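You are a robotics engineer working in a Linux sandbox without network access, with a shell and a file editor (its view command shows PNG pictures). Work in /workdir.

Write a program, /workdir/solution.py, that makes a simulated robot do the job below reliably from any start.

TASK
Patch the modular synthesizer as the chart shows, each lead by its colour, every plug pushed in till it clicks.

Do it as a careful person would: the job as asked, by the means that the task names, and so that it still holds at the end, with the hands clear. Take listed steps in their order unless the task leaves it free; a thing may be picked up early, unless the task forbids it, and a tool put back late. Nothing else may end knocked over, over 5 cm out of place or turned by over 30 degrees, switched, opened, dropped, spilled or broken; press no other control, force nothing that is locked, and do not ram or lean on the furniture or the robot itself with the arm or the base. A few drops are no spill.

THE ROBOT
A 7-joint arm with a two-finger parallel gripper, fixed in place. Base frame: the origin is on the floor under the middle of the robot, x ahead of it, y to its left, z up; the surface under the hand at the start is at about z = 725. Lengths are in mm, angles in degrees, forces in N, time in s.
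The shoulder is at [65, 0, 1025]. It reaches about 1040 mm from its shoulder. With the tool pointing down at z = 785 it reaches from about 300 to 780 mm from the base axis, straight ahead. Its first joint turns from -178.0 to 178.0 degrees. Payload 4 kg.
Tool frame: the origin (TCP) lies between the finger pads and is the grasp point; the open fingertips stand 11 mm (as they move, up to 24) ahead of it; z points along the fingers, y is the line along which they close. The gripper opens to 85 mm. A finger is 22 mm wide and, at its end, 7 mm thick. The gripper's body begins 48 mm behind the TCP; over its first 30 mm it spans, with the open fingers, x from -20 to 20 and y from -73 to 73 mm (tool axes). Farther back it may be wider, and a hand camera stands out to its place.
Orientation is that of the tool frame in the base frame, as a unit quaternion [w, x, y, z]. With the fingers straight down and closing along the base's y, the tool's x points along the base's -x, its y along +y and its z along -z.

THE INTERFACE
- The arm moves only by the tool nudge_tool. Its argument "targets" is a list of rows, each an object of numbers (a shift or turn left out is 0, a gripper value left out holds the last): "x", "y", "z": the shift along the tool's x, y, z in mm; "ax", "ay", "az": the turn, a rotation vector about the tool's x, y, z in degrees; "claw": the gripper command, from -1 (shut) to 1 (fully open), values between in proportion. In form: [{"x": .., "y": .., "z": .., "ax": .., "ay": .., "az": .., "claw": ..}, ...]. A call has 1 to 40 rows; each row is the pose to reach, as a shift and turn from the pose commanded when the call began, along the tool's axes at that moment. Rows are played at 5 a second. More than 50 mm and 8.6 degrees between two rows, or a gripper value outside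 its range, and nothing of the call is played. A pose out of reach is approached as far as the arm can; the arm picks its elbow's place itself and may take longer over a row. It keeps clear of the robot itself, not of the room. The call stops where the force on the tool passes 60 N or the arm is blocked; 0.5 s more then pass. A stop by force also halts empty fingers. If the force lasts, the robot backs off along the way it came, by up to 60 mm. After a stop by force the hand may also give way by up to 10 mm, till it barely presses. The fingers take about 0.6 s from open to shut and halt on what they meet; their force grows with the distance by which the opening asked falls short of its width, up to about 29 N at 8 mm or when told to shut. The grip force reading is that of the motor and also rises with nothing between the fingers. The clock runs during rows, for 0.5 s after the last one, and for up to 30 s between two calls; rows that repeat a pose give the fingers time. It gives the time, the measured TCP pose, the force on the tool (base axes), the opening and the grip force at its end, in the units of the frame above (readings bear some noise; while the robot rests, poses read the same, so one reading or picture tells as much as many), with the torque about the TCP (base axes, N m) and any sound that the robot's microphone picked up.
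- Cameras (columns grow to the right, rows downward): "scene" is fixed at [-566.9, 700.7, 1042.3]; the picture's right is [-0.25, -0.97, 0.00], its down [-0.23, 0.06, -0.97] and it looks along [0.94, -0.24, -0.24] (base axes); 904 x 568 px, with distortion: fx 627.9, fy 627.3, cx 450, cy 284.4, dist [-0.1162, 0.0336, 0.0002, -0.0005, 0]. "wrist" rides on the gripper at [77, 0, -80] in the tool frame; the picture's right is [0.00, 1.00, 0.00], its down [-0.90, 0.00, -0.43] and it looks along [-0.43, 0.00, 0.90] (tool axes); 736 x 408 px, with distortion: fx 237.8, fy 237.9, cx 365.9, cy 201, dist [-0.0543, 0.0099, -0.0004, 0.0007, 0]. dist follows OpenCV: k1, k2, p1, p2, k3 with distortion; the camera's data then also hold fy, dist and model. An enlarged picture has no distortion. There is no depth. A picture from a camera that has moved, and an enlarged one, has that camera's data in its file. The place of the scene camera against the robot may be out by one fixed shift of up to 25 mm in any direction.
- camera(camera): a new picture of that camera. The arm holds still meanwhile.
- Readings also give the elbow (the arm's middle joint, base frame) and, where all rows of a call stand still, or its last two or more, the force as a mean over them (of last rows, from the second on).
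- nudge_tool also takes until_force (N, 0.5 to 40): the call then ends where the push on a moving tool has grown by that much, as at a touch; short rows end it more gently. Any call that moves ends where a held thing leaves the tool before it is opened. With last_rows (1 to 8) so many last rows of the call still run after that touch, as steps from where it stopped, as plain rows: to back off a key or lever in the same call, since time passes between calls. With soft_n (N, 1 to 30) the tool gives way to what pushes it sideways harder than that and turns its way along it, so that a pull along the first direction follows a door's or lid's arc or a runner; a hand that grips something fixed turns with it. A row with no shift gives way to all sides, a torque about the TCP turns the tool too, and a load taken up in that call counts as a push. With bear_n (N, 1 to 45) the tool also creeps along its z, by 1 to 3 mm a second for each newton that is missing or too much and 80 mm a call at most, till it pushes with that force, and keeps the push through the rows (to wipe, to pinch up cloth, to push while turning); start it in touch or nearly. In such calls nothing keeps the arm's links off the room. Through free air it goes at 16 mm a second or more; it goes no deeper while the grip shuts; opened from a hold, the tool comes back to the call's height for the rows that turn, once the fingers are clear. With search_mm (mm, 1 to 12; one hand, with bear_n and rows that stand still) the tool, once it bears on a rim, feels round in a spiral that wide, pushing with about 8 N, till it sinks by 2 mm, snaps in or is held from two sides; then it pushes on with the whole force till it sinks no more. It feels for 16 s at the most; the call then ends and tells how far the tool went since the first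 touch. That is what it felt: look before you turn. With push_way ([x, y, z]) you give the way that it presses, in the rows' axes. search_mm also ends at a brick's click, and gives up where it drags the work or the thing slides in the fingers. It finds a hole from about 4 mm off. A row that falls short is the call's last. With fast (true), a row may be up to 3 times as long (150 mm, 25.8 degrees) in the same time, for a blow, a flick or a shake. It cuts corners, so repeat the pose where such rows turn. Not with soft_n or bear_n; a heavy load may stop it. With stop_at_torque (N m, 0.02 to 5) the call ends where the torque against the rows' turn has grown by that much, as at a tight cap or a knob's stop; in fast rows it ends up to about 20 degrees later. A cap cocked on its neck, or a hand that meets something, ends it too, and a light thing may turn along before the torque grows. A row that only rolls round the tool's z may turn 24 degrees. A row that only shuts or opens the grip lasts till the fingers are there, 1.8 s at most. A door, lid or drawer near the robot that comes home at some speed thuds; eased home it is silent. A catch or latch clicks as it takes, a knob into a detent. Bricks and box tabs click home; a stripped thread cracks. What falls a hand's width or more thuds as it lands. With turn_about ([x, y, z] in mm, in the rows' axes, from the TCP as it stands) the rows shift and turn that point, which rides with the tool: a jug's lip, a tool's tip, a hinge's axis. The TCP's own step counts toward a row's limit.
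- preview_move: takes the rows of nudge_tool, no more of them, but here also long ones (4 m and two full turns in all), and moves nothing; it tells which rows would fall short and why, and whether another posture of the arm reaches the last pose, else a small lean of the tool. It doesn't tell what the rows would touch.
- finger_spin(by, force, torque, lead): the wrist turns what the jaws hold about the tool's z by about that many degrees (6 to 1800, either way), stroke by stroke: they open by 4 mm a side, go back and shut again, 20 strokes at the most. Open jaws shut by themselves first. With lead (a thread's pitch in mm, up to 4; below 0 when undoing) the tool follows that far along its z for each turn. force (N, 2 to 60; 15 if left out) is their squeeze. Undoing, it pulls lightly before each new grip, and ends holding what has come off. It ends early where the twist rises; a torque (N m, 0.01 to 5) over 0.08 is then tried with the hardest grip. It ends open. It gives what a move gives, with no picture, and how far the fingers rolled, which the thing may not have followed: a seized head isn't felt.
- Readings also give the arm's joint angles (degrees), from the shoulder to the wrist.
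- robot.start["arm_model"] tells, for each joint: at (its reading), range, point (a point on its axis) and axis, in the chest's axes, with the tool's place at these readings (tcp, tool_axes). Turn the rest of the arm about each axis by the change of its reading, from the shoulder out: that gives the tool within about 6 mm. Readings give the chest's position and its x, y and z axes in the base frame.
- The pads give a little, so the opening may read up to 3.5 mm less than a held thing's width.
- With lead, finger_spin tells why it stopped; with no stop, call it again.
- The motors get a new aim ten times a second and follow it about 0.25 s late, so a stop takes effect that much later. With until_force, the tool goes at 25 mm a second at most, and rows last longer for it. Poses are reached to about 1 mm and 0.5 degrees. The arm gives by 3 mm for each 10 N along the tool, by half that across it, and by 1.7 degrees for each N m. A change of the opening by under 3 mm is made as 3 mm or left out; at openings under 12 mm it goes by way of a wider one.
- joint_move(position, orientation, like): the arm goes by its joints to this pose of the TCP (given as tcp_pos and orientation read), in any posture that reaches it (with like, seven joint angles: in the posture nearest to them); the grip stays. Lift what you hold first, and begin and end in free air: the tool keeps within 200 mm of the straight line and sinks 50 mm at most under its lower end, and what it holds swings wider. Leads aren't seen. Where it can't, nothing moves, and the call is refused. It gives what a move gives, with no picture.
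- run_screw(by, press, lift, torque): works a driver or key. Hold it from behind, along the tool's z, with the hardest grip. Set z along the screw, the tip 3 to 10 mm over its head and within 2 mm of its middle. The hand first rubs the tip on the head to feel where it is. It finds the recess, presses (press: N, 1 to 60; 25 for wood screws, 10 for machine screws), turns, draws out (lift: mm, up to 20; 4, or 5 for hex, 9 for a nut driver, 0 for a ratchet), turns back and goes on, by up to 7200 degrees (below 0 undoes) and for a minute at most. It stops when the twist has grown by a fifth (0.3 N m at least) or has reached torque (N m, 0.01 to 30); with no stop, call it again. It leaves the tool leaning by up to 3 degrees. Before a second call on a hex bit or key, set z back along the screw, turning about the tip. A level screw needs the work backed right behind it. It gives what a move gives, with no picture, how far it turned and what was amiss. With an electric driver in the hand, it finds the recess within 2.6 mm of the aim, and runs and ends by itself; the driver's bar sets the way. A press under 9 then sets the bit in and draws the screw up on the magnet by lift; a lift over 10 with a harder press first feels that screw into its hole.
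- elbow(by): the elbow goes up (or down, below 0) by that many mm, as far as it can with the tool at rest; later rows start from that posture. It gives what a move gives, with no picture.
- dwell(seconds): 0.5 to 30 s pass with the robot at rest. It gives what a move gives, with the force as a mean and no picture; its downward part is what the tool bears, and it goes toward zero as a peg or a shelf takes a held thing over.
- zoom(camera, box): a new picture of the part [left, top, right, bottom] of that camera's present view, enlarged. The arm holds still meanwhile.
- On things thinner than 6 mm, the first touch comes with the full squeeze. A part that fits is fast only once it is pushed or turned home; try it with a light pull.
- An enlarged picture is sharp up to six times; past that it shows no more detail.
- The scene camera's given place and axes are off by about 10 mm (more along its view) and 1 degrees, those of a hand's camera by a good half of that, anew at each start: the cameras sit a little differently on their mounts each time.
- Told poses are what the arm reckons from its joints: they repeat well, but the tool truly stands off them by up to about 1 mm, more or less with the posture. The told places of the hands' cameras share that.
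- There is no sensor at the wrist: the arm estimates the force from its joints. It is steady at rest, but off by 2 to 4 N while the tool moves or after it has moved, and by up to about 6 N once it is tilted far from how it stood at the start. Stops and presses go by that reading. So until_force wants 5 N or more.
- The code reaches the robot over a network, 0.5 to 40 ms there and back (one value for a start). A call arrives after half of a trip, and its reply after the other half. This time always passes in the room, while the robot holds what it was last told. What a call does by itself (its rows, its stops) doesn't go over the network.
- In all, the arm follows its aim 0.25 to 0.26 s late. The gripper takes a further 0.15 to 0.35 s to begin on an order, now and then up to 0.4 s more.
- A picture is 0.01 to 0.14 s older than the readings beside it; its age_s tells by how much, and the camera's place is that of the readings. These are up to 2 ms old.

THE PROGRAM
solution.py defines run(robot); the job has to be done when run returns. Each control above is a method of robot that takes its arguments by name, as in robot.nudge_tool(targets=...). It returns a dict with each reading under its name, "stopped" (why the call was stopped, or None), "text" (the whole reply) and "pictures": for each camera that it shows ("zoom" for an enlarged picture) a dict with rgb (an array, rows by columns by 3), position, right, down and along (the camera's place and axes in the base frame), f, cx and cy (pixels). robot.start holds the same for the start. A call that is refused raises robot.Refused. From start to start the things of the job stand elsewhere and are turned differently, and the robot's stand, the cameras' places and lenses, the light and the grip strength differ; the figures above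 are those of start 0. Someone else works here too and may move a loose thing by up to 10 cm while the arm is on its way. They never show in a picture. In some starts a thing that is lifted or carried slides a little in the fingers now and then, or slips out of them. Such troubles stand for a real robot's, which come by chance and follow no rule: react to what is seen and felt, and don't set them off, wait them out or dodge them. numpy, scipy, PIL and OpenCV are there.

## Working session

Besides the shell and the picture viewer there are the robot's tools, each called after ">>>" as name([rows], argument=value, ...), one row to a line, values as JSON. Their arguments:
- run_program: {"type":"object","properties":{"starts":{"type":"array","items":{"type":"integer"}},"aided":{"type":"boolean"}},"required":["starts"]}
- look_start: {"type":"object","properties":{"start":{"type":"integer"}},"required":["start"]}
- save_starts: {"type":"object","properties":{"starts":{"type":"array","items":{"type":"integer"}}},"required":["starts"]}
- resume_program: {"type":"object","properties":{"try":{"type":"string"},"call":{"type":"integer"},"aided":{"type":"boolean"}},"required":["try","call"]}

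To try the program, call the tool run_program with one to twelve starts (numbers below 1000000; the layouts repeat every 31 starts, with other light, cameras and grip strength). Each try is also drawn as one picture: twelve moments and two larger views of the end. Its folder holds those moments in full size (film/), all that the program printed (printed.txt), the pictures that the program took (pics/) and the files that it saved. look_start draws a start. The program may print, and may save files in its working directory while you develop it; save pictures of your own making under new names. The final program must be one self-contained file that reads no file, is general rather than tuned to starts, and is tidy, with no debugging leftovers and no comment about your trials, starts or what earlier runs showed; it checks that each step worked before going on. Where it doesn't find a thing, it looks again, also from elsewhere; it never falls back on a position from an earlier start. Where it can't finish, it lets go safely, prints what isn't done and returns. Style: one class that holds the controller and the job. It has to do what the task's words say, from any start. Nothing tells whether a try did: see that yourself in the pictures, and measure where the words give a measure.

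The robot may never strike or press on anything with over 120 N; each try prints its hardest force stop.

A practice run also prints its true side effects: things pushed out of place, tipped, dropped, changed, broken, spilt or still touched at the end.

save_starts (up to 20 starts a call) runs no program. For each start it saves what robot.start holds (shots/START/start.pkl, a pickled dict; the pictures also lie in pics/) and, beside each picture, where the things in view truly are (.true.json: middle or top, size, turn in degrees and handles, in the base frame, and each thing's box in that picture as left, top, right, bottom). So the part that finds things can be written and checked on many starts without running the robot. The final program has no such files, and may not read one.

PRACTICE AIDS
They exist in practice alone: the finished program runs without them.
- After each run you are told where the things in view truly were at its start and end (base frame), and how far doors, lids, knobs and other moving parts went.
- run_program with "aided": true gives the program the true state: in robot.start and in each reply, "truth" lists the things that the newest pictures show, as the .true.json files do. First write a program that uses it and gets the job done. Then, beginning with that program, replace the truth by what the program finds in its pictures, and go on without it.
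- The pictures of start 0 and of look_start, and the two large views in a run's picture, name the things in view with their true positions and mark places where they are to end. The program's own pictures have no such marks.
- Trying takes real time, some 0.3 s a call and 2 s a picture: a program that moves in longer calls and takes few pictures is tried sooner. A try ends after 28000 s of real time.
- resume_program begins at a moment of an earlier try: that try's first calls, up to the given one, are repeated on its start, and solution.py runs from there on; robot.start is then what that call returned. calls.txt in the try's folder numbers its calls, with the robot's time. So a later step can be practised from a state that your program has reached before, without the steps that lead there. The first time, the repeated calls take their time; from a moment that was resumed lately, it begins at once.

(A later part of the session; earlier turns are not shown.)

>>> run_program(starts=[45,46,47,48,49,50,51,52,53,54,55,56])

```text
start 45: the program ran to its end; ended at 1718 s after 1103 calls; force stops 1, the hardest at 60 N; side effects: none; picture: runs/022_start45/film.png
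truly, at the start (base frame, mm): patch lead middle [41.0, 576.0, 728.0]; patch plug middle [109.0, 485.0, 731.0], turned 155.0 degrees; patch plug middle [135.0, 512.0, 731.0], turned -148.0 degrees; patch lead middle [205.0, 714.0, 728.0]; patch plug middle [228.0, 603.0, 731.0], turned 40.0 degrees; patch plug middle [263.0, 617.0, 731.0], turned 73.0 degrees; patch lead middle [423.0, 152.0, 728.0]; patch plug middle [310.0, 157.0, 731.0], turned -134.0 degrees; patch plug middle [318.0, 194.0, 731.0], turned -126.0 degrees; patch lead middle [-36.0, 419.0, 723.0]; patch plug middle [72.0, 385.0, 731.0], turned -97.0 degrees; patch plug middle [77.0, 423.0, 731.0], turned -97.0 degrees; patch lead middle [662.0, 166.0, 728.0]; patch lead middle [135.0, 646.0, 728.0]; patch plug middle [169.0, 538.0, 731.0], turned 48.0 degrees; patch plug middle [203.0, 555.0, 731.0], turned 48.0 degrees
truly, at the end (base frame, mm): patch lead middle [356.0, 436.0, 829.0]; patch plug middle [295.0, 478.0, 805.0], turned -62.0 degrees; patch plug middle [326.0, 439.0, 804.0], turned -174.0 degrees; patch lead middle [289.0, 323.0, 843.0]; patch plug middle [357.0, 400.0, 804.0], turned 23.0 degrees; patch plug middle [268.0, 392.0, 777.0], turned 120.0 degrees; patch lead middle [370.0, 429.0, 828.0]; patch plug middle [389.0, 361.0, 804.0], turned -31.0 degrees; patch plug middle [297.0, 416.0, 790.0], turned -55.0 degrees; patch lead middle [344.0, 373.0, 812.0]; patch plug middle [328.0, 377.0, 790.0], turned 168.0 degrees; patch plug middle [420.0, 322.0, 804.0], turned 15.0 degrees; patch lead middle [357.0, 247.0, 779.0]; patch plug middle [390.0, 298.0, 790.0], turned -80.0 degrees; patch plug middle [330.0, 314.0, 777.0], turned -96.0 degrees; patch lead middle [341.0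, 249.0, 807.0]
All 14 plugs are in.
t 1718 real 3180 cpu 189 calls 1103

start 46: the program ran to its end; ended at 2495 s after 1818 calls; force stops 1, the hardest at 60 N; side effects: none; picture: runs/022_start46/film.png
truly, at the start (base frame, mm): patch lead middle [72.0, 486.0, 728.0]; patch plug middle [160.0, 415.0, 731.0], turned 70.0 degrees; patch plug middle [179.0, 448.0, 731.0], turned -135.0 degrees; patch lead middle [307.0, 696.0, 728.0]; patch plug middle [348.0, 591.0, 731.0], turned 49.0 degrees; patch plug middle [381.0, 611.0, 731.0], turned 83.0 degrees; patch lead middle [512.0, 57.0, 728.0]; patch plug middle [421.0, 125.0, 731.0], turned 175.0 degrees; patch plug middle [449.0, 151.0, 731.0], turned -159.0 degrees; patch lead middle [144.0, 408.0, 728.0]; patch plug middle [200.0, 349.0, 731.0], turned 142.0 degrees; patch plug middle [238.0, 355.0, 731.0], turned 180.0 degrees; patch lead middle [632.0, 101.0, 728.0]; patch plug middle [550.0, 180.0, 731.0], turned 69.0 degrees; patch plug middle [580.0, 202.0, 731.0], turned 61.0 degrees; patch lead middle [122.0, 571.0, 728.0]
truly, at the end (base frame, mm): patch lead middle [310.0, 383.0, 815.0]; patch plug middle [342.0, 457.0, 804.0], turned 38.0 degrees; patch plug middle [379.0, 424.0, 804.0], turned 70.0 degrees; patch lead middle [332.0, 384.0, 867.0]; patch plug middle [417.0, 391.0, 804.0], turned 26.0 degrees; patch plug middle [330.0, 367.0, 778.0], turned -139.0 degrees; patch lead middle [397.0, 317.0, 799.0]; patch plug middle [355.0, 396.0, 790.0], turned 27.0 degrees; patch plug middle [455.0, 358.0, 804.0], turned -45.0 degrees; patch lead middle [443.0, 260.0, 769.0]; patch plug middle [492.0, 325.0, 804.0], turned -65.0 degrees; patch plug middle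 [470.0, 223.0, 731.0], turned 171.0 degrees; patch lead middle [423.0, 215.0, 823.0]; patch plug middle [405.0, 301.0, 778.0], turned -37.0 degrees; patch plug middle [467.0, 296.0, 792.0], turned -112.0 degrees; patch lead middle [495.0, 338.0, 830.0]
Not done: the red lead is not in the jack at column 3, row 2.
t 2495 real 4433 cpu 413 calls 1818

start 47: the program ran to its end; ended at 1874 s after 1211 calls; force stops 0; side effects: none; picture: runs/022_start47/film.png
truly, at the start (base frame, mm): patch lead middle [59.0, 641.0, 728.0]; patch plug middle [149.0, 571.0, 731.0], turned 157.0 degrees; patch plug middle [167.0, 604.0, 731.0], turned -134.0 degrees; patch lead middle [309.0, 771.0, 728.0]; patch plug middle [413.0, 726.0, 731.0], turned 95.0 degrees; patch plug middle [422.0, 763.0, 731.0], turned 128.0 degrees; patch lead middle [640.0, 226.0, 729.0]; patch plug middle [527.0, 262.0, 731.0], turned 89.0 degrees; patch plug middle [554.0, 291.0, 731.0], turned 14.0 degrees; patch lead middle [41.0, 585.0, 728.0]; patch plug middle [112.0, 497.0, 731.0], turned -156.0 degrees; patch plug middle [137.0, 525.0, 731.0], turned -145.0 degrees; patch lead middle [671.0, 271.0, 729.0]; patch plug middle [585.0, 337.0, 731.0], turned -142.0 degrees; patch plug middle [605.0, 369.0, 731.0], turned -140.0 degrees; patch lead middle [164.0, 752.0, 728.0]
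truly, at the end (base frame, mm): patch lead middle [250.0, 467.0, 815.0]; patch plug middle [277.0, 540.0, 804.0], turned 61.0 degrees; patch plug middle [318.0, 511.0, 804.0], turned 75.0 degrees; patch lead middle [278.0, 411.0, 812.0]; patch plug middle [358.0, 482.0, 805.0], turned 75.0 degrees; patch plug middle [274.0, 450.0, 777.0], turned -152.0 degrees; patch lead middle [339.0, 392.0, 811.0]; patch plug middle [296.0, 481.0, 790.0], turned -55.0 degrees; patch plug middle [399.0, 453.0, 804.0], turned -128.0 degrees; patch lead middle [387.0, 369.0, 798.0]; patch plug middle [336.0, 452.0, 790.0], turned -78.0 degrees; patch plug middle [440.0, 424.0, 804.0], turned -141.0 degrees; patch lead middle [335.0, 355.0, 835.0]; patch plug middle [355.0, 392.0, 777.0], turned -159.0 degrees; patch plug middle [417.0, 393.0, 791.0], turned 167.0 degrees; patch lead middle [413.0, 428.0, 831.0]
All 14 plugs are in.
t 1874 real 3857 cpu 219 calls 1211

start 48: the program ran to its end; ended at 1493 s after 989 calls; force stops 0; side effects: none; picture: runs/022_start48/film.png
truly, at the start (base frame, mm): patch lead middle [96.0, 558.0, 728.0]; patch plug middle [198.0, 511.0, 731.0], turned 100.0 degrees; patch plug middle [208.0, 547.0, 731.0], turned -113.0 degrees; patch lead middle [239.0, 771.0, 728.0]; patch plug middle [288.0, 669.0, 731.0], turned 54.0 degrees; patch plug middle [319.0, 691.0, 731.0], turned 87.0 degrees; patch lead middle [644.0, 139.0, 728.0]; patch plug middle [565.0, 220.0, 731.0], turned -175.0 degrees; patch plug middle [596.0, 242.0, 731.0], turned -169.0 degrees; patch lead middle [161.0, 531.0, 732.0]; patch plug middle [174.0, 420.0, 731.0], turned 18.0 degrees; patch plug middle [210.0, 430.0, 731.0], turned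 16.0 degrees; patch lead middle [677.0, 238.0, 728.0]; patch plug middle [596.0, 317.0, 731.0], turned 68.0 degrees; patch plug middle [627.0, 339.0, 731.0], turned 60.0 degrees; patch lead middle [233.0, 547.0, 728.0]
truly, at the end (base frame, mm): patch lead middle [337.0, 522.0, 811.0]; patch plug middle [411.0, 550.0, 804.0], turned -132.0 degrees; patch plug middle [375.0, 584.0, 804.0], turned 36.0 degrees; patch lead middle [394.0, 434.0, 847.0]; patch plug middle [359.0, 496.0, 777.0], turned -4.0 degrees; patch plug middle [447.0, 515.0, 804.0], turned 56.0 degrees; patch lead middle [401.0, 456.0, 806.0]; patch plug middle [385.0, 522.0, 791.0], turned 148.0 degrees; patch plug middle [483.0, 480.0, 804.0], turned -127.0 degrees; patch lead middle [447.0, 413.0, 799.0]; patch plug middle [519.0, 445.0, 804.0], turned 71.0 degrees; patch plug middle [421.0, 488.0, 791.0], turned 114.0 degrees; patch lead middle [444.0, 348.0, 847.0]; patch plug middle [430.0, 426.0, 777.0], turned -20.0 degrees; patch plug middle [492.0, 418.0, 790.0], turned -126.0 degrees; patch lead middle [455.0, 383.0, 783.0]
All 14 plugs are in.
t 1493 real 2923 cpu 169 calls 989

start 49: the program ran to its end; ended at 1652 s after 1120 calls; force stops 0; side effects: none; picture: runs/022_start49/film.png
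truly, at the start (base frame, mm): patch lead middle [-32.0, 598.0, 728.0]; patch plug middle [61.0, 534.0, 731.0], turned -160.0 degrees; patch plug middle [79.0, 568.0, 731.0], turned -129.0 degrees; patch lead middle [120.0, 762.0, 728.0]; patch plug middle [179.0, 666.0, 731.0], turned 60.0 degrees; patch plug middle [208.0, 691.0, 731.0], turned 93.0 degrees; patch lead middle [490.0, 164.0, 728.0]; patch plug middle [410.0, 244.0, 731.0], turned -177.0 degrees; patch plug middle [441.0, 266.0, 731.0], turned -169.0 degrees; patch lead middle [-97.0, 541.0, 729.0]; patch plug middle [-25.0, 461.0, 732.0], turned -48.0 degrees; patch plug middle [-4.0, 479.0, 731.0], turned -114.0 degrees; patch lead middle [630.0, 321.0, 728.0]; patch plug middle [544.0, 395.0, 731.0], turned 83.0 degrees; patch lead middle [47.0, 692.0, 728.0]; patch plug middle [128.0, 613.0, 731.0], turned 76.0 degrees
truly, at the end (base frame, mm): patch lead middle [180.0, 497.0, 791.0]; patch plug middle [219.0, 554.0, 804.0], turned 31.0 degrees; patch plug middle [250.0, 515.0, 804.0], turned 45.0 degrees; patch lead middle [211.0, 400.0, 819.0]; patch plug middle [282.0, 476.0, 804.0], turned 16.0 degrees; patch plug middle [192.0, 467.0, 777.0], turned -174.0 degrees; patch lead middle [251.0, 409.0, 822.0]; patch plug middle [314.0, 437.0, 804.0], turned -132.0 degrees; patch plug middle [221.0, 491.0, 790.0], turned -39.0 degrees; patch lead middle [264.0, 375.0, 795.0]; patch plug middle [345.0, 398.0, 804.0], turned -115.0 degrees; patch plug middle [252.0, 453.0, 791.0], turned 174.0 degrees; patch lead middle [243.0, 331.0, 788.0]; patch plug middle [315.0, 374.0, 790.0], turned -128.0 degrees; patch plug middle [255.0, 390.0, 777.0], turned -52.0 degrees; patch lead middle [247.0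, 333.0, 820.0]
All 14 plugs are in.
t 1652 real 3171 cpu 189 calls 1120

start 50: the program ran to its end; ended at 2486 s after 1784 calls; force stops 0; side effects: none; picture: runs/022_start50/film.png
truly, at the start (base frame, mm): patch lead middle [601.0, -128.0, 728.0]; patch plug middle [526.0, -213.0, 731.0], turned 77.0 degrees; patch plug middle [558.0, -233.0, 731.0], turned 134.0 degrees; patch lead middle [743.0, -259.0, 728.0]; patch plug middle [652.0, -326.0, 731.0], turned -25.0 degrees; patch plug middle [680.0, -353.0, 731.0], turned 8.0 degrees; patch lead middle [127.0, -618.0, 729.0]; patch plug middle [227.0, -560.0, 731.0], turned -67.0 degrees; patch plug middle [238.0, -602.0, 731.0], turned -71.0 degrees; patch lead middle [566.0, -48.0, 728.0]; patch plug middle [482.0, -124.0, 731.0], turned 117.0 degrees; patch plug middle [512.0, -148.0, 731.0], turned 128.0 degrees; patch lead middle [248.0, -704.0, 728.0]; patch plug middle [331.0, -626.0, 731.0], turned -24.0 degrees; patch plug middle [352.0, -658.0, 731.0], turned -32.0 degrees; patch lead middle [688.0, -208.0, 728.0]
truly, at the end (base frame, mm): patch lead middle [423.0, -342.0, 808.0]; patch plug middle [468.0, -361.0, 805.0], turned 164.0 degrees; patch plug middle [494.0, -319.0, 805.0], turned -42.0 degrees; patch lead middle [371.0, -352.0, 883.0]; patch plug middle [404.0, -322.0, 777.0], turned -158.0 degrees; patch plug middle [441.0, -404.0, 805.0], turned 142.0 degrees; patch lead middle [458.0, -346.0, 826.0]; patch plug middle [436.0, -341.0, 791.0], turned -53.0 degrees; patch plug middle [415.0, -446.0, 804.0], turned 141.0 degrees; patch lead middle [460.0, -435.0, 840.0]; patch plug middle [410.0, -384.0, 791.0], turned 161.0 degrees; patch plug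 middle [389.0, -489.0, 804.0], turned -133.0 degrees; patch lead middle [373.0, -382.0, 825.0]; patch plug middle [351.0, -407.0, 777.0], turned 97.0 degrees; patch plug middle [357.0, -469.0, 792.0], turned 138.0 degrees; patch lead middle [295.0, -430.0, 807.0]
Not done: the orange lead is not in the jack at column 6, row 1.
t 2486 real 4433 cpu 478 calls 1784

start 51: the program ran to its end; ended at 2458 s after 1658 calls; force stops 0; side effects: none; picture: runs/022_start51/film.png
truly, at the start (base frame, mm): patch lead middle [87.0, 694.0, 728.0]; patch plug middle [143.0, 595.0, 731.0], turned 147.0 degrees; patch plug middle [172.0, 619.0, 731.0], turned -156.0 degrees; patch lead middle [146.0, 801.0, 731.0]; patch plug middle [254.0, 762.0, 731.0], turned 63.0 degrees; patch plug middle [259.0, 821.0, 731.0], turned 80.0 degrees; patch lead middle [561.0, 249.0, 728.0]; patch plug middle [464.0, 308.0, 731.0], turned -163.0 degrees; patch plug middle [489.0, 336.0, 731.0], turned -155.0 degrees; patch lead middle [83.0, 554.0, 728.0]; patch plug middle [177.0, 492.0, 731.0], turned -138.0 degrees; patch plug middle [193.0, 526.0, 731.0], turned -127.0 degrees; patch lead middle [657.0, 320.0, 728.0]; patch plug middle [547.0, 346.0, 731.0], turned 99.0 degrees; patch plug middle [562.0, 381.0, 731.0], turned 91.0 degrees; patch lead middle [163.0, 766.0, 728.0]
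truly, at the end (base frame, mm): patch lead middle [296.0, 567.0, 809.0]; patch plug middle [344.0, 534.0, 804.0], turned -34.0 degrees; patch plug middle [310.0, 571.0, 804.0], turned -40.0 degrees; patch lead middle [203.0, 430.0, 765.0]; patch plug middle [288.0, 483.0, 777.0], turned 6.0 degrees; patch plug middle [165.0, 471.0, 731.0], turned -155.0 degrees; patch lead middle [332.0, 407.0, 840.0]; patch plug middle [316.0, 509.0, 791.0], turned -54.0 degrees; patch plug middle [411.0, 460.0, 805.0], turned -96.0 degrees; patch lead middle [340.0, 414.0, 816.0]; patch plug middle [445.0, 423.0, 804.0], turned -76.0 degrees; patch plug middle [350.0, 472.0, 790.0], turned -4.0 degrees; patch lead middle [402.0, 450.0, 849.0]; patch plug middle [417.0, 398.0, 791.0], turned 144.0 degrees; patch plug middle [356.0, 410.0, 777.0], turned -17.0 degrees; patch lead middle [351.0, 385.0, 808.0]
Not done: the yellow lead is not in the jack at column 3, row 1.
t 2458 real 4701 cpu 350 calls 1658

start 52: the program ran to its end; ended at 2498 s after 1578 calls; force stops 0; side effects: none; picture: runs/022_start52/film.png
truly, at the start (base frame, mm): patch lead middle [83.0, 531.0, 728.0]; patch plug middle [131.0, 428.0, 731.0], turned 143.0 degrees; patch plug middle [162.0, 449.0, 731.0], turned -160.0 degrees; patch lead middle [202.0, 666.0, 728.0]; patch plug middle [263.0, 570.0, 731.0], turned 63.0 degrees; patch plug middle [291.0, 596.0, 731.0], turned 109.0 degrees; patch lead middle [598.0, 133.0, 728.0]; patch plug middle [490.0, 166.0, 731.0], turned -147.0 degrees; patch plug middle [507.0, 200.0, 731.0], turned -141.0 degrees; patch lead middle [5.0, 397.0, 726.0]; patch plug middle [103.0, 340.0, 731.0], turned -111.0 degrees; patch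 plug middle [116.0, 376.0, 731.0], turned -111.0 degrees; patch lead middle [690.0, 197.0, 728.0]; patch plug middle [578.0, 220.0, 731.0], turned 101.0 degrees; patch plug middle [592.0, 255.0, 731.0], turned 93.0 degrees; patch lead middle [135.0, 656.0, 728.0]
truly, at the end (base frame, mm): patch lead middle [278.0, 435.0, 802.0]; patch plug middle [342.0, 453.0, 804.0], turned -30.0 degrees; patch plug middle [305.0, 487.0, 804.0], turned -22.0 degrees; patch lead middle [342.0, 332.0, 795.0]; patch plug middle [379.0, 420.0, 804.0], turned 46.0 degrees; patch plug middle [291.0, 398.0, 778.0], turned 118.0 degrees; patch lead middle [333.0, 359.0, 795.0]; patch plug middle [317.0, 426.0, 791.0], turned 100.0 degrees; patch plug middle [416.0, 386.0, 805.0], turned -129.0 degrees; patch lead middle [376.0, 322.0, 792.0]; patch plug middle [452.0, 352.0, 805.0], turned -8.0 degrees; patch plug middle [353.0, 392.0, 791.0], turned 16.0 degrees; patch lead middle [382.0, 255.0, 814.0]; patch plug middle [365.0, 330.0, 777.0], turned 87.0 degrees; patch plug middle [427.0, 324.0, 791.0], turned -9.0 degrees; patch lead middle [559.0, 271.0, 776.0]
Not done: the blue lead is not in the jack at column 4, row 2.
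t 2498 real 4948 cpu 309 calls 1578

start 53: the program ran to its end; ended at 1440 s after 910 calls; force stops 0; side effects: none; picture: runs/022_start53/film.png
truly, at the start (base frame, mm): patch lead middle [68.0, 563.0, 730.0]; patch plug middle [132.0, 467.0, 735.0], turned -18.0 degrees; patch plug middle [151.0, 490.0, 731.0], turned -71.0 degrees; patch lead middle [187.0, 658.0, 728.0]; patch plug middle [274.0, 587.0, 731.0], turned 79.0 degrees; patch plug middle [293.0, 620.0, 731.0], turned 112.0 degrees; patch lead middle [582.0, 100.0, 728.0]; patch plug middle [513.0, 189.0, 731.0], turned 130.0 degrees; patch plug middle [527.0, 195.0, 731.0], turned -158.0 degrees; patch lead middle [98.0, 494.0, 728.0]; patch plug middle [103.0, 381.0, 731.0], turned 179.0 degrees; patch plug middle [140.0, 390.0, 731.0], turned 178.0 degrees; patch lead middle [712.0, 235.0, 728.0]; patch lead middle [102.0, 625.0, 728.0]; patch plug middle [165.0, 531.0, 731.0], turned 65.0 degrees; patch plug middle [192.0, 557.0, 731.0], turned 65.0 degrees
truly, at the end (base frame, mm): patch lead middle [232.0, 413.0, 794.0]; patch plug middle [267.0, 459.0, 804.0], turned 39.0 degrees; patch plug middle [305.0, 426.0, 804.0], turned 67.0 degrees; patch lead middle [285.0, 310.0, 821.0]; patch plug middle [342.0, 393.0, 804.0], turned 46.0 degrees; patch plug middle [255.0, 369.0, 777.0], turned 133.0 degrees; patch lead middle [309.0, 320.0, 806.0]; patch plug middle [380.0, 361.0, 804.0], turned -125.0 degrees; patch plug middle [280.0, 398.0, 790.0], turned -44.0 degrees; patch lead middle [383.0, 400.0, 830.0]; patch plug middle [318.0, 365.0, 790.0], turned 143.0 degrees; patch plug middle [418.0, 328.0, 804.0], turned -62.0 degrees; patch lead middle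 [334.0, 229.0, 812.0]; patch plug middle [393.0, 299.0, 790.0], turned -154.0 degrees; patch plug middle [331.0, 303.0, 778.0], turned -84.0 degrees; patch lead middle [341.0, 241.0, 814.0]
All 14 plugs are in.
t 1440 real 2958 cpu 167 calls 910

start 54: the program ran to its end; ended at 2360 s after 1604 calls; force stops 0; side effects: none; picture: runs/022_start54/film.png
truly, at the start (base frame, mm): patch lead middle [579.0, 443.0, 729.0]; patch plug middle [542.0, 332.0, 731.0], turned 164.0 degrees; patch plug middle [577.0, 334.0, 731.0], turned -144.0 degrees; patch lead middle [796.0, 424.0, 728.0]; patch plug middle [753.0, 319.0, 731.0], turned 6.0 degrees; patch plug middle [790.0, 311.0, 731.0], turned 39.0 degrees; patch lead middle [552.0, -246.0, 729.0]; patch plug middle [549.0, -132.0, 731.0], turned -5.0 degrees; patch plug middle [586.0, -138.0, 731.0], turned 170.0 degrees; patch lead middle [472.0, 434.0, 728.0]; patch plug middle [453.0, 322.0, 731.0], turned 155.0 degrees; patch plug middle [491.0, 322.0, 731.0], turned 166.0 degrees; patch lead middle [677.0, -215.0, 728.0]; patch plug middle [644.0, -107.0, 731.0], turned 40.0 degrees; patch plug middle [681.0, -102.0, 731.0], turned 32.0 degrees; patch lead middle [629.0, 439.0, 729.0]
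truly, at the end (base frame, mm): patch lead middle [569.0, 158.0, 832.0]; patch plug middle [611.0, 235.0, 805.0], turned -33.0 degrees; patch plug middle [610.0, 185.0, 805.0], turned 70.0 degrees; patch lead middle [520.0, 108.0, 818.0]; patch plug middle [609.0, 135.0, 804.0], turned -9.0 degrees; patch plug middle [535.0, 187.0, 777.0], turned 139.0 degrees; patch lead middle [528.0, 128.0, 795.0]; patch plug middle [573.0, 186.0, 790.0], turned -70.0 degrees; patch plug middle [608.0, 86.0, 804.0], turned -173.0 degrees; patch lead middle [547.0, 66.0, 791.0]; patch plug middle [572.0, 136.0, 790.0], turned -58.0 degrees; patch plug middle [608.0, 35.0, 804.0], turned 14.0 degrees; patch lead middle [494.0, 31.0, 788.0]; patch plug middle [533.0, 87.0, 777.0], turned -61.0 degrees; patch plug middle [570.0, 36.0, 791.0], turned 82.0 degrees; patch lead middle [612.0, 66.0, 820.0]
All 14 plugs are in.
t 2360 real 4924 cpu 328 calls 1604

start 55: the program ran to its end; ended at 1807 s after 1206 calls; force stops 0; side effects: none; picture: runs/022_start55/film.png
truly, at the start (base frame, mm): patch lead middle [48.0, 562.0, 728.0]; patch plug middle [125.0, 478.0, 731.0], turned 138.0 degrees; patch plug middle [148.0, 508.0, 731.0], turned -143.0 degrees; patch lead middle [200.0, 715.0, 728.0]; patch plug middle [229.0, 606.0, 731.0], turned 43.0 degrees; patch plug middle [263.0, 621.0, 731.0], turned 76.0 degrees; patch lead middle [568.0, 120.0, 728.0]; patch plug middle [460.0, 154.0, 731.0], turned -147.0 degrees; patch plug middle [477.0, 188.0, 731.0], turned -141.0 degrees; patch lead middle [86.0, 471.0, 728.0]; patch plug middle [164.0, 390.0, 731.0], turned -146.0 degrees; patch plug middle [188.0, 419.0, 731.0], turned -140.0 degrees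; patch lead middle [685.0, 215.0, 728.0]; patch plug middle [574.0, 239.0, 731.0], turned 100.0 degrees; patch plug middle [588.0, 274.0, 731.0], turned 92.0 degrees; patch lead middle [146.0, 635.0, 728.0]
truly, at the end (base frame, mm): patch lead middle [288.0, 415.0, 796.0]; patch plug middle [303.0, 488.0, 804.0], turned 49.0 degrees; patch plug middle [338.0, 453.0, 804.0], turned 34.0 degrees; patch lead middle [313.0, 335.0, 854.0]; patch plug middle [374.0, 417.0, 804.0], turned 42.0 degrees; patch plug middle [285.0, 400.0, 777.0], turned 113.0 degrees; patch lead middle [331.0, 373.0, 818.0]; patch plug middle [312.0, 426.0, 791.0], turned -75.0 degrees; patch plug middle [409.0, 382.0, 804.0], turned -119.0 degrees; patch lead middle [386.0, 416.0, 830.0]; patch plug middle [444.0, 346.0, 804.0], turned -115.0 degrees; patch plug middle [347.0, 391.0, 790.0], turned -18.0 degrees; patch lead middle [354.0, 270.0, 782.0]; patch plug middle [356.0, 329.0, 777.0], turned -55.0 degrees; patch plug middle [417.0, 320.0, 790.0], turned -150.0 degrees; patch lead middle [453.0, 339.0, 858.0]
All 14 plugs are in.
t 1807 real 3811 cpu 226 calls 1206

start 56: the program ran to its end; ended at 2463 s after 1579 calls; force stops 0; side effects: none; picture: runs/022_start56/film.png
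truly, at the start (base frame, mm): patch lead middle [142.0, 468.0, 730.0]; patch plug middle [199.0, 371.0, 731.0], turned -145.0 degrees; patch plug middle [228.0, 397.0, 731.0], turned 63.0 degrees; patch lead middle [328.0, 797.0, 728.0]; patch plug middle [324.0, 683.0, 731.0], turned 26.0 degrees; patch plug middle [362.0, 688.0, 731.0], turned 59.0 degrees; patch lead middle [613.0, 170.0, 728.0]; patch plug middle [516.0, 228.0, 731.0], turned -160.0 degrees; patch plug middle [541.0, 257.0, 731.0], turned -154.0 degrees; patch lead middle [91.0, 593.0, 728.0]; patch plug middle [108.0, 481.0, 731.0], turned 171.0 degrees; patch plug middle [144.0, 493.0, 731.0], turned -170.0 degrees; patch lead middle [744.0, 274.0, 728.0]; patch plug middle [633.0, 298.0, 731.0], turned 100.0 degrees; patch lead middle [153.0, 687.0, 728.0]; patch plug middle [245.0, 621.0, 731.0], turned 85.0 degrees
truly, at the end (base frame, mm): patch lead middle [278.0, 467.0, 799.0]; patch plug middle [356.0, 467.0, 807.0], turned 130.0 degrees; patch plug middle [328.0, 508.0, 804.0], turned -37.0 degrees; patch lead middle [312.0, 362.0, 857.0]; patch plug middle [296.0, 424.0, 777.0], turned -42.0 degrees; patch plug middle [386.0, 427.0, 804.0], turned 26.0 degrees; patch lead middle [344.0, 396.0, 807.0]; patch plug middle [326.0, 446.0, 792.0], turned 110.0 degrees; patch plug middle [415.0, 387.0, 804.0], turned -35.0 degrees; patch lead middle [370.0, 256.0, 752.0]; patch plug middle [444.0, 346.0, 804.0], turned 45.0 degrees; patch plug middle [323.0, 228.0, 650.0], turned -128.0 degrees; patch lead middle [371.0, 380.0, 821.0]; patch plug middle [413.0, 324.0, 792.0], turned -86.0 degrees; patch plug middle [354.0, 343.0, 777.0], turned -54.0 degrees; patch lead middle [353.0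, 275.0, 789.0]
Not done: the red lead is not in the jack at column 3, row 2.
t 2463 real 4547 cpu 285 calls 1579
```

```bash
cd /workdir && ls runs | tail -20 && wc -l core.py && cat sum.sh && cat t24.py
```

```text
019_start39
019_start40
019_start41
019_start42
019_start43
019_start44
020_start44
021_start31
022_start45
022_start46
022_start47
022_start48
022_start49
022_start50
022_start51
022_start52
022_start53
022_start54
022_start55
022_start56
2134 core.py
#!/bin/bash
# one line per attempt
python - "$@" <<'P'
import sys,re
for run in sys.argv[1:]:
    out=[];print('##',run)
    for l in open(f'/workdir/runs/{run}/log.txt'):
        w=l.split()
        if len(w)<2: continue
        k=w[1]
        if k=='=====': out.append(f"{w[0]} {w[2][:3]}{'2' if l.count('(')==2 else '1'} t{float(w[-1]):.0f}:"); continue
        if not out: continue
        t={'in':lambda:'s%d'%len(re.findall('True|False',l)),'confirm':lambda:'c','plan':lambda:'P'+w[3],'moved':lambda:'mv','shut':lambda:'sh%.0f'%float(w[2]),'CABLE':lambda:'CAB','pinched':lambda:'pin%.0f'%float(w[2]),'HELD':lambda:'SNAG' if w[3]=='True' else 'h','FOLLOW':lambda:'F(%s)'%' '.join(w[2:]).replace(' 0.00]',']').replace(' 0.0]',']'),'NO':lambda:'NOWAY','no':lambda:'noon','seat':lambda:'I',
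           'REGRIP':lambda:'RG'+('-' if w[2] in('None','False') else ''),'skimmed':lambda:'sk'+w[2],'carry':lambda:'>'+w[2][1]+w[3][0],'touch':lambda:'t','push':lambda:'p','regripped':lambda:'R','INSERTED':lambda:'OK','UNCLICKED':lambda:'UNCLICKED','NOT':lambda:'NOENT','UNWIND':lambda:'UNW',
           'HEARD':lambda:'' if 'snap' in l else '!'+'_'.join(w[2:5]),'move':lambda:'' if 'as much as' in l else 'STOP','SOUGHT':lambda:'seek'+('-' if w[2] in('None','False') else ''),'HAUL':lambda:'HAUL','preview':lambda:'x','rehearsal':lambda:'y','REPAIR':lambda:'REPAIR','laid':lambda:'' if w[2]=='True' else 'laid-'}.get(k)
        if t and t(): out[-1]+=' '+t()
    for o in out: print(re.sub(r'( \S+)(?:\1(?= |$))+',lambda m:m.group(1)+'*%d'%(len(m.group(0))//len(m.group(1))),o)[:260])
P
from at import *
for run in sorted(glob.glob('runs/01[69]_*')):
    run=run[5:]
    T=trace(run); c=at(run,60); lo=[]
    for n,k,kw,o in T:
        if 'leant' in o['text'] : print(run,n,[l for l in o['text'].splitlines() if 'leant' in l or 'hardest' in l])
        if 'joint angles' in o and n>20:
            pts=c.skeleton(np.array(o['joint angles']))[0]
            lo.append((c.wall_distance(pts[3]),c.wall_distance(pts[5]),n))
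    lo=np.array(lo); k=np.argsort(lo[:,0])[:4]; j=lo[:,1].argmin()
    print(run,'elbow',fmt(np.round(lo[k,0])),lo[k,2],'wrist %.0f'%lo[j,1],lo[j,2],[l for l in T[-1][3]['text'].splitlines() if 'hardest' in l])
run='019_start44'; T={n:(k,kw,o) for n,k,kw,o in trace(run)}
c=at(run,537); p0,r0=c.aim
rows=[(p0+r0@[t['x'],t['y'],t['z']],r0@turn(np.radians([t['ax'],t['ay'],t['az']]))) for t in T[539][1]['targets']]
print(len(rows),len(T[538][1]['targets']),T[538][2]['text'][:300])
for k in range(2,len(rows)+1,2):
    re_=c.rehearse(c.joints(),rows[:k]); 
    if re_: pts=c.skeleton(re_[0])[0]; print(k,fmt(re_[0]),re_[1],'%.0f droop %.0f'%(c.wall_distance(pts[3]),c.droop(pts)))
    else: print(k,None)
```

```bash
cd /workdir && ./sum.sh 022_start46 022_start50 022_start51
```

```text
## 022_start46
51 gre1 t57: s2 c P35 sh12 >30 t p*3 OK
95 gre2 t112: s1 c P35 sh12 >11 t p*3 OK
138 red1 t185: s2 P30 sh12 >40 t p*4 OK
177 red2 t253: s1 c P35 mv sk60 sh0 seek sk60*2 sh12 RG sk35 sh10 RG sk30 sh0 seek-
260 red2 t376: s1 c s1 c s1 c s1 c s0*2 s1 c s0*2 CAB P65 pin0
352 red2 t478: s0 s1 c s0 s1 c s1 c s1 c s0*2 CAB noon*6
420 red2 t544: s0 s1 c s1 c s1 c s0*2 s1 c s0*2 CAB noon P90 pin0
504 red2 t646: s0 s1 c s0 s1 c s1 c s1 c s0*2 CAB P65
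585 red2 t736: s0 s1 c s1 c s1 c s0*2 s1 c s0*2 CAB P65 h SNAG F(0.86 [-0.51 0.19] 0.00)
676 red2 t828: s0 s1 c s0 s1 c s1 c s1 c s0*2 CAB noon*4 P65 pin0
759 whi1 t927: s2 P30 sh12 >00 t p*3 OK
797 whi2 t990: s1 c P35 sh12 >10 t p*3 OK
842 ora1 t1067: s1 P105 sk105*2 sh12 RG sk40*2 sh12 RG sk30*2 sh12 RG sk30*2 sh12 >50 t*2 p*3 OK
966 ora2 t1253: s0*2 s1 c P30 sh12 RG sk30 sh12 >42 t p*4 OK
1040 yel1 t1358: s2 P90 mv sh12 laid-
1070 yel1 t1413: s1 P30 sk30 sh5 seek sk30 sh6 seek sk30 sh6 y
1109 yel1 t1466: s0*2 s2 c P30 sh0 h seek sk30 sk35 sh0 seek y*3
1153 yel1 t1525: s2 P-75 sh12 RG
1185 yel1 t1588: s2 c P30 sh12 >20 t p*3 OK
1229 yel2 t1665: s1 c P35 sh12 >12 t p*3 OK
1266 blu1 t1722: s2 P35 sh12 >51 t p*3 OK
1305 blu2 t1794: s1 c P30 sh12 h SNAG h SNAG laid- F(0.72 [0.07 -0.64] 0.30)
1376 blu2 t1906: s1 c P35 sh12 >31 t p*3 OK
1417 pur1 t1971: s2 P75 sh12 RG sk40 sh12 >32 t p*3 OK
1472 pur2 t2058: s1 c P30 sh12 >41 t p*3 OK
1511 red2 t2119: s0 s1 c s1 c s1 c s0*2 s1 c s0*2 CAB
1574 red2 t2182: s0*3 s1 c s1 c s0 s1 c s1 c s0 CAB
1640 red2 t2248: s0 s1 c s1 c s1 c s0*2 s1 c s0*2 CAB noon*3 P115 pin0
1713 red2 t2338: s0 s1 c s0*2 s1 c s0 s1 c s1 c s0 P60 mv h y*9 UNW CAB P115 pin0
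## 022_start50
41 ora1 t56: s2 P105 sh12 RG sk30 sh12 >42 t p*3 OK
90 ora2 t122: s1 c s1 c s1 c s0*4 s1 c s0 P75
181 ora2 t229: y s0 s1 c s1 c s0 s1 c s0*4 P75 y
271 ora2 t336: y s0*2 s1 c s0 s1 c s1 c s0*3 CAB P65 pin0
372 ora2 t451: s0*5 s1 c s1 c s1 c s0 P90
466 ora2 t555: y s0 y*3 s0 s1 c s0 s1 c s0 s1 c s0*2 P40 y
546 ora2 t647: s0*2 s1 c s1 c s0 s1 c s0*3 P30 y
631 ora2 t740: s1 c s0 s1 c s0 s1 c s0*4 CAB P65 pin3 HAUL
735 gre1 t863: s2 P30 sh12 >30 t p*4 OK
775 gre2 t929: s0*6 s1 c s0*2 P35 mv sk30 sh0 seek
834 gre2 t1009: y*3 s1 y*2 c s0*3 s1 c s0*3 CAB P65 pin0
892 gre2 t1088: s0 s1 c s0*4 s1 c s0*2 P35
938 gre2 t1138: s0 s1 c s0*7 CAB P65
991 gre2 t1202: s0*4 s1 c s1 c s0*2 CAB P115 pin3 HAUL y*2
1052 gre2 t1289: s1 P105 sh12 RG sk30 sh12 RG sk30 sh12 RG sk30 sh12 >11 t p*3 OK
1139 red1 t1452: s2 P35 sh12 >40 t p*6 OK
1180 red2 t1528: s1 c P30 sh12 >21 t p*4 OK y
1224 whi1 t1597: s2 P30 sh12 >00 t p*3 OK h SNAG h SNAG y h SNAG y F(0.83 [0.08 0.41] 0.00)
1294 whi2 t1714: s1 c P120 sh12 RG sk30 sh12 >10 t p*3 OK
1356 blu1 t1826: s2 P40 sh12 >51 t p*3 OK y*2
1390 blu2 t1891: s1 c P30 sh12 >31 t p*6 R p*3 OK
1440 yel1 t1972: s2 P75 sh12 RG sk30*2 sh12 RG sk30 sh7 seek sk35 sh0 seek sk45 sh12 >12 t p*5 R p*3 OK
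1527 yel2 t2104: s1 c P30 sh12 >20 t p*3 OK y
1571 pur1 t2175: s1 c P90 sh12 RG sk30 sh12 >41 t p*4 OK
1627 pur2 t2268: s0 s1 c y P35 sh12 >32 t p*5 R p*3 OK
1691 ora2 t2372: s1 c s0 s1 c s1 c s1 c s0 s1 c s1 c P30 sh12 h SNAG
## 022_start51
49 red1 t55: s2 c P30 sh12 >21 t p*3 OK
85 red2 t106: s1 c P75 sh12 RG sk30 sh12 >40 t p*3 OK
148 ora1 t212: s2 c P90 sh12 RG sk30 sh12 >42 t p*3 OK
227 ora2 t324: s1 c P105 sh12 RG sk30 sh12 >50 t p*4 R UNCLICKED
308 ora2 t439: s0 s1 c P30 sh12 >50 t p*3 OK
347 whi1 t493: s2 c P90 sh12 RG sk30 sh12 >00 NOENT RG sk35*2 sh12 RG sk35 sh12 >00 t p*4 OK y*2 F(0.79 [-0.21 0.43] 0.00)
444 whi2 t663: s0*4 s1 c P105 sh12 RG sk30 sh12 RG sk40 sh12 RG sk35 sh12
558 whi2 t842: s0 s1 P75 sh12 RG sk30 sh12 >10 t p*5 R p*4 OK
626 blu1 t949: s2 P90 sh12 RG sk30*2 sh12 >31 t p*4 OK y*2
682 blu2 t1050: s1 P90 sh12 RG sk35 sh12 >51 t p*4 OK
735 gre1 t1151: s0 s2 c*2 P75 sh12 RG sk40 sh12 >11 t p*3 OK
813 gre2 t1256: s0*5 s1 c P30 sh12 >30 t p*3 OK
881 yel1 t1339: s0*2 s1 c P105 sk105 y*2
914 yel1 t1385: s1 P90 sk75 sh12 RG sk35 sh0 seek-
957 yel1 t1460: s0 s1 P105 sh12 RG sk35 sh0 seek-
996 yel1 t1526: s0*5 s1 P35 sh12 >12 t p*3 OK
1054 yel2 t1611: s1 CAB P65 pin0
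1086 yel2 t1660: s0*2 s1 c s0*7 P105 mv CAB P65 pin1
1172 yel2 t1776: s0 s1 c s0*2 s1 c P30 h SNAG h*2 SNAG h SNAG F(0.68 [42.2 -32.4] -1.30)
1236 yel2 t1844: s0*4 s1 c s0*4 CAB P65 pin0
1301 pur1 t1919: s2 P75 sh12 RG sk30 sh12 >32 t p*3 OK
1371 pur2 t2038: s0 s1 c P75 sh12 RG sk30 sh12 RG sk30 sh12 >41 t p*2 OK
1453 yel2 t2180: s0 s1 c s0*2 s1 c s0*3 CAB P65 pin0
1526 yel2 t2263: s0 s1 c s0*2 s1 c s0*3 CAB P115 pin3 RG-
1603 yel2 t2370: s0*2 s1 P90 sh12 RG sk30 sh0 seek-
```

```bash
cd /workdir && ./sum.sh 022_start52 022_start56; sed -i 's#runs/01\[69\]_\*#runs/022_*#' t24.py; sed -i '/^run=.019_start44/,$d' t24.py; python t24.py
```

```text
## 022_start52
44 ora1 t64: s2 P35 sh12 >50 t p*3 OK
87 ora2 t116: s1 c P30 sh12 >42 t p*6 OK
132 red1 t186: s2 P90 sh12 RG sk35 sh12 >21 t p*3 OK
184 red2 t284: s1 c P30 sh12 >40 t*2 p*3 OK
233 whi1 t363: s2 P35 sh12 >00 t p*6 R p*7 R p*3 OK
292 whi2 t453: s1 P105 sh12 RG sk35 sh12 >10 t p*6 OK
350 gre1 t559: s2 P90 sh12 RG sk40
383 gre1 t616: s1 c P35 sk35 sh3 seek sk35
418 gre1 t658: s1 c CAB P115 pin3 RG sk90 sh12 RG sk35 sh12 >30 t*2 p*5 OK
516 gre2 t808: s0*2 s1 c P75 sh12 RG sk30 sh12 RG sk30*2 sh12 >11 t*2 p*4 OK
608 yel1 t966: s2 P75 sh12 RG sk30 sh6 seek sk30 sh12 >20 t p*3 OK
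665 yel2 t1061: s1 c P35 sh12 >12 t p*3 OK
707 blu1 t1132: s2 P90 sh12 RG sk35
738 blu1 t1186: s1 P90 sk90 sh12 RG sk35
774 blu1 t1246: s2 P90 sk90 sh7 seek sk90 sh7 seek sk90 sh6
816 blu1 t1310: s1 P30 sk30*2 sh4 seek sk45 sk30 sh3 seek sk45 sh12 >51 t p*4 OK y
884 blu2 t1413: y*9 s0 y*3 s0 s1 P90 sh12 h SNAG h SNAG laid- F(0.65 [0.53 -0.03] 0.20)
952 blu2 t1518: s1 P120 sh12 RG sk35 sh3 seek- y
995 blu2 t1597: s1 c P90 sh12 RG sk40 sh12 RG sk40*2 sh12 RG sk30*2 sh7 seek sk40 sh12 >31 t p*4 STOP NOENT F(0.67 [0.17 -0.16] 0.20)
1122 blu2 t1788: s1 c P30
1140 pur1 t1814: s1 P90 sk90 sh12 RG sk40 sh12 >41 t p*6 R p*3 OK
1220 pur2 t1942: s1 c P75 sh12 RG sk45 sh12 RG sk30 sh12 >32 t p*3 OK
1300 blu2 t2081: s1 c P30
1320 blu2 t2106: s1 c P30
1338 blu2 t2130: s1 c P30 h SNAG F(0.63 [0.43 -0.28] 0.00)
1367 blu2 t2164: s1 c CAB P65 pin12 RG sk30*2 sh6 seek sk30 sk35 sh6 seek-
1427 blu2 t2263: y s1 c P75
1447 blu2 t2290: s1 c CAB P65 pin0
1492 blu2 t2343: s1 P90 sh12 RG sk30 sh12 RG sk30 sh12 RG sk30 sh12 y*11 UNW
## 022_start56
49 whi1 t62: s2 P35 sh12 >00 t p*6 t*2 p*5 R p*3 OK
111 whi2 t146: s1 P105 sh12 RG sk30 sh12 RG sk30 sh12 >10 t p*3 OK y*2 h SNAG F(0.90 [-0.08 0.21] 0.00)
199 ora1 t314: s2 c P35 sh12 >50 t p*3 OK
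247 ora2 t385: s1 P45 sh12 >42 t p*3 OK
292 gre1 t452: s1 P45 sh12 >30 t p*3 OK h SNAG F(0.88 [0.02 -0.66] 0.00)
352 gre2 t546: s1 c P75 sh12 laid-
389 gre2 t610: s1 c P30 sh12 >11 t*5 NOENT >11 t*5 NOENT y*2 STOP h STOP SNAG F(0.83 [-0.3 -33.4] -13.50)
519 gre2 t802: s1 P90 sh12 RG sk30 sk45 sh12 RG sk30 sh12 RG sk30*2 sh12 y
617 gre2 t1009: s1 c P35 sh12 >11 t p*3 OK
658 red1 t1073: s2 P105 sh12 RG sk30 sh12 >40 t p*3 OK
712 red2 t1178: s1 P105 sh12 RG sk30 sh0 seek-
753 red2 t1260: s0*9 CAB P65 pin2 HAUL
836 red2 t1369: s1 c P105 sh12 RG sk30
893 red2 t1452: s1 c y CAB P65 pin2
938 red2 t1510: s0 s1 CAB P65
985 red2 t1568: s1 c y CAB noon P115 pin0
1042 red2 t1642: s0 s1 c CAB noon P115 pin3 RG-
1102 blu1 t1728: s2 P40 sh12 >51 t p*4 OK
1142 blu2 t1800: s0 s1 c P30 sh12 >31 t p*3 OK
1193 pur1 t1877: s2 c P90 sh12 RG sk30 sh12 >32 t p*3 OK
1271 pur2 t2001: s0*2 s1 c P60 sh12 RG sk30*2 sh12 >41 t p*4 OK
1356 yel1 t2136: s2 P-105 sh12 RG y*3
1387 yel1 t2189: s1 P30 sh4 seek sk30*2 sh3 seek sk30 sh3
1426 yel1 t2244: s1 c P30 sh0 seek sk30*2 sh12 >20 t p*3 OK
1475 yel2 t2322: s1 c P40 sh12 >12 t p*3 OK
1514 red2 t2385: s0*8 CAB P115 pin0
022_start45 elbow [82.0 82.0 82.0 83.0] [943. 940. 939. 938.] wrist 75 378.0 ['stops so far: 7, the hardest at 60 N']
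022_start46 1788 ['the upper arm leant on something, up to 29 N', 'stops so far: 1, the hardest at 60 N']
022_start46 elbow [163.0 164.0 164.0 165.0] [255. 253. 889. 893.] wrist 57 259.0 ['stops so far: 1, the hardest at 60 N']
022_start47 elbow [84.0 84.0 87.0 110.0] [ 87.  85.  88. 874.] wrist 88 90.0 []
022_start48 elbow [146.0 147.0 156.0 156.0] [650. 648. 768. 651.] wrist 64 370.0 []
022_start49 348 ['the forearm leant on something, up to 19 N']
022_start49 elbow [142.0 152.0 153.0 162.0] [193. 407. 405. 799.] wrist 74 393.0 []
022_start50 elbow [175.0 175.0 185.0 195.0] [1600. 1602. 1603.   67.] wrist 64 541.0 []
022_start51 elbow [80.0 87.0 91.0 94.0] [1347. 1645.  194.  193.] wrist 90 783.0 []
022_start52 elbow [81.0 83.0 83.0 84.0] [1076.  482.  480. 1075.] wrist 51 402.0 []
022_start53 elbow [67.0 82.0 83.0 87.0] [826. 158. 160. 821.] wrist 86 167.0 []
022_start54 elbow [87.0 88.0 94.0 98.0] [254. 252. 255. 258.] wrist 100 262.0 []
022_start55 elbow [110.0 114.0 114.0 114.0] [710. 182. 183. 181.] wrist 66 485.0 []
022_start56 elbow [149.0 149.0 151.0 152.0] [1306. 1304. 1300. 1303.] wrist 73 215.0 []
```

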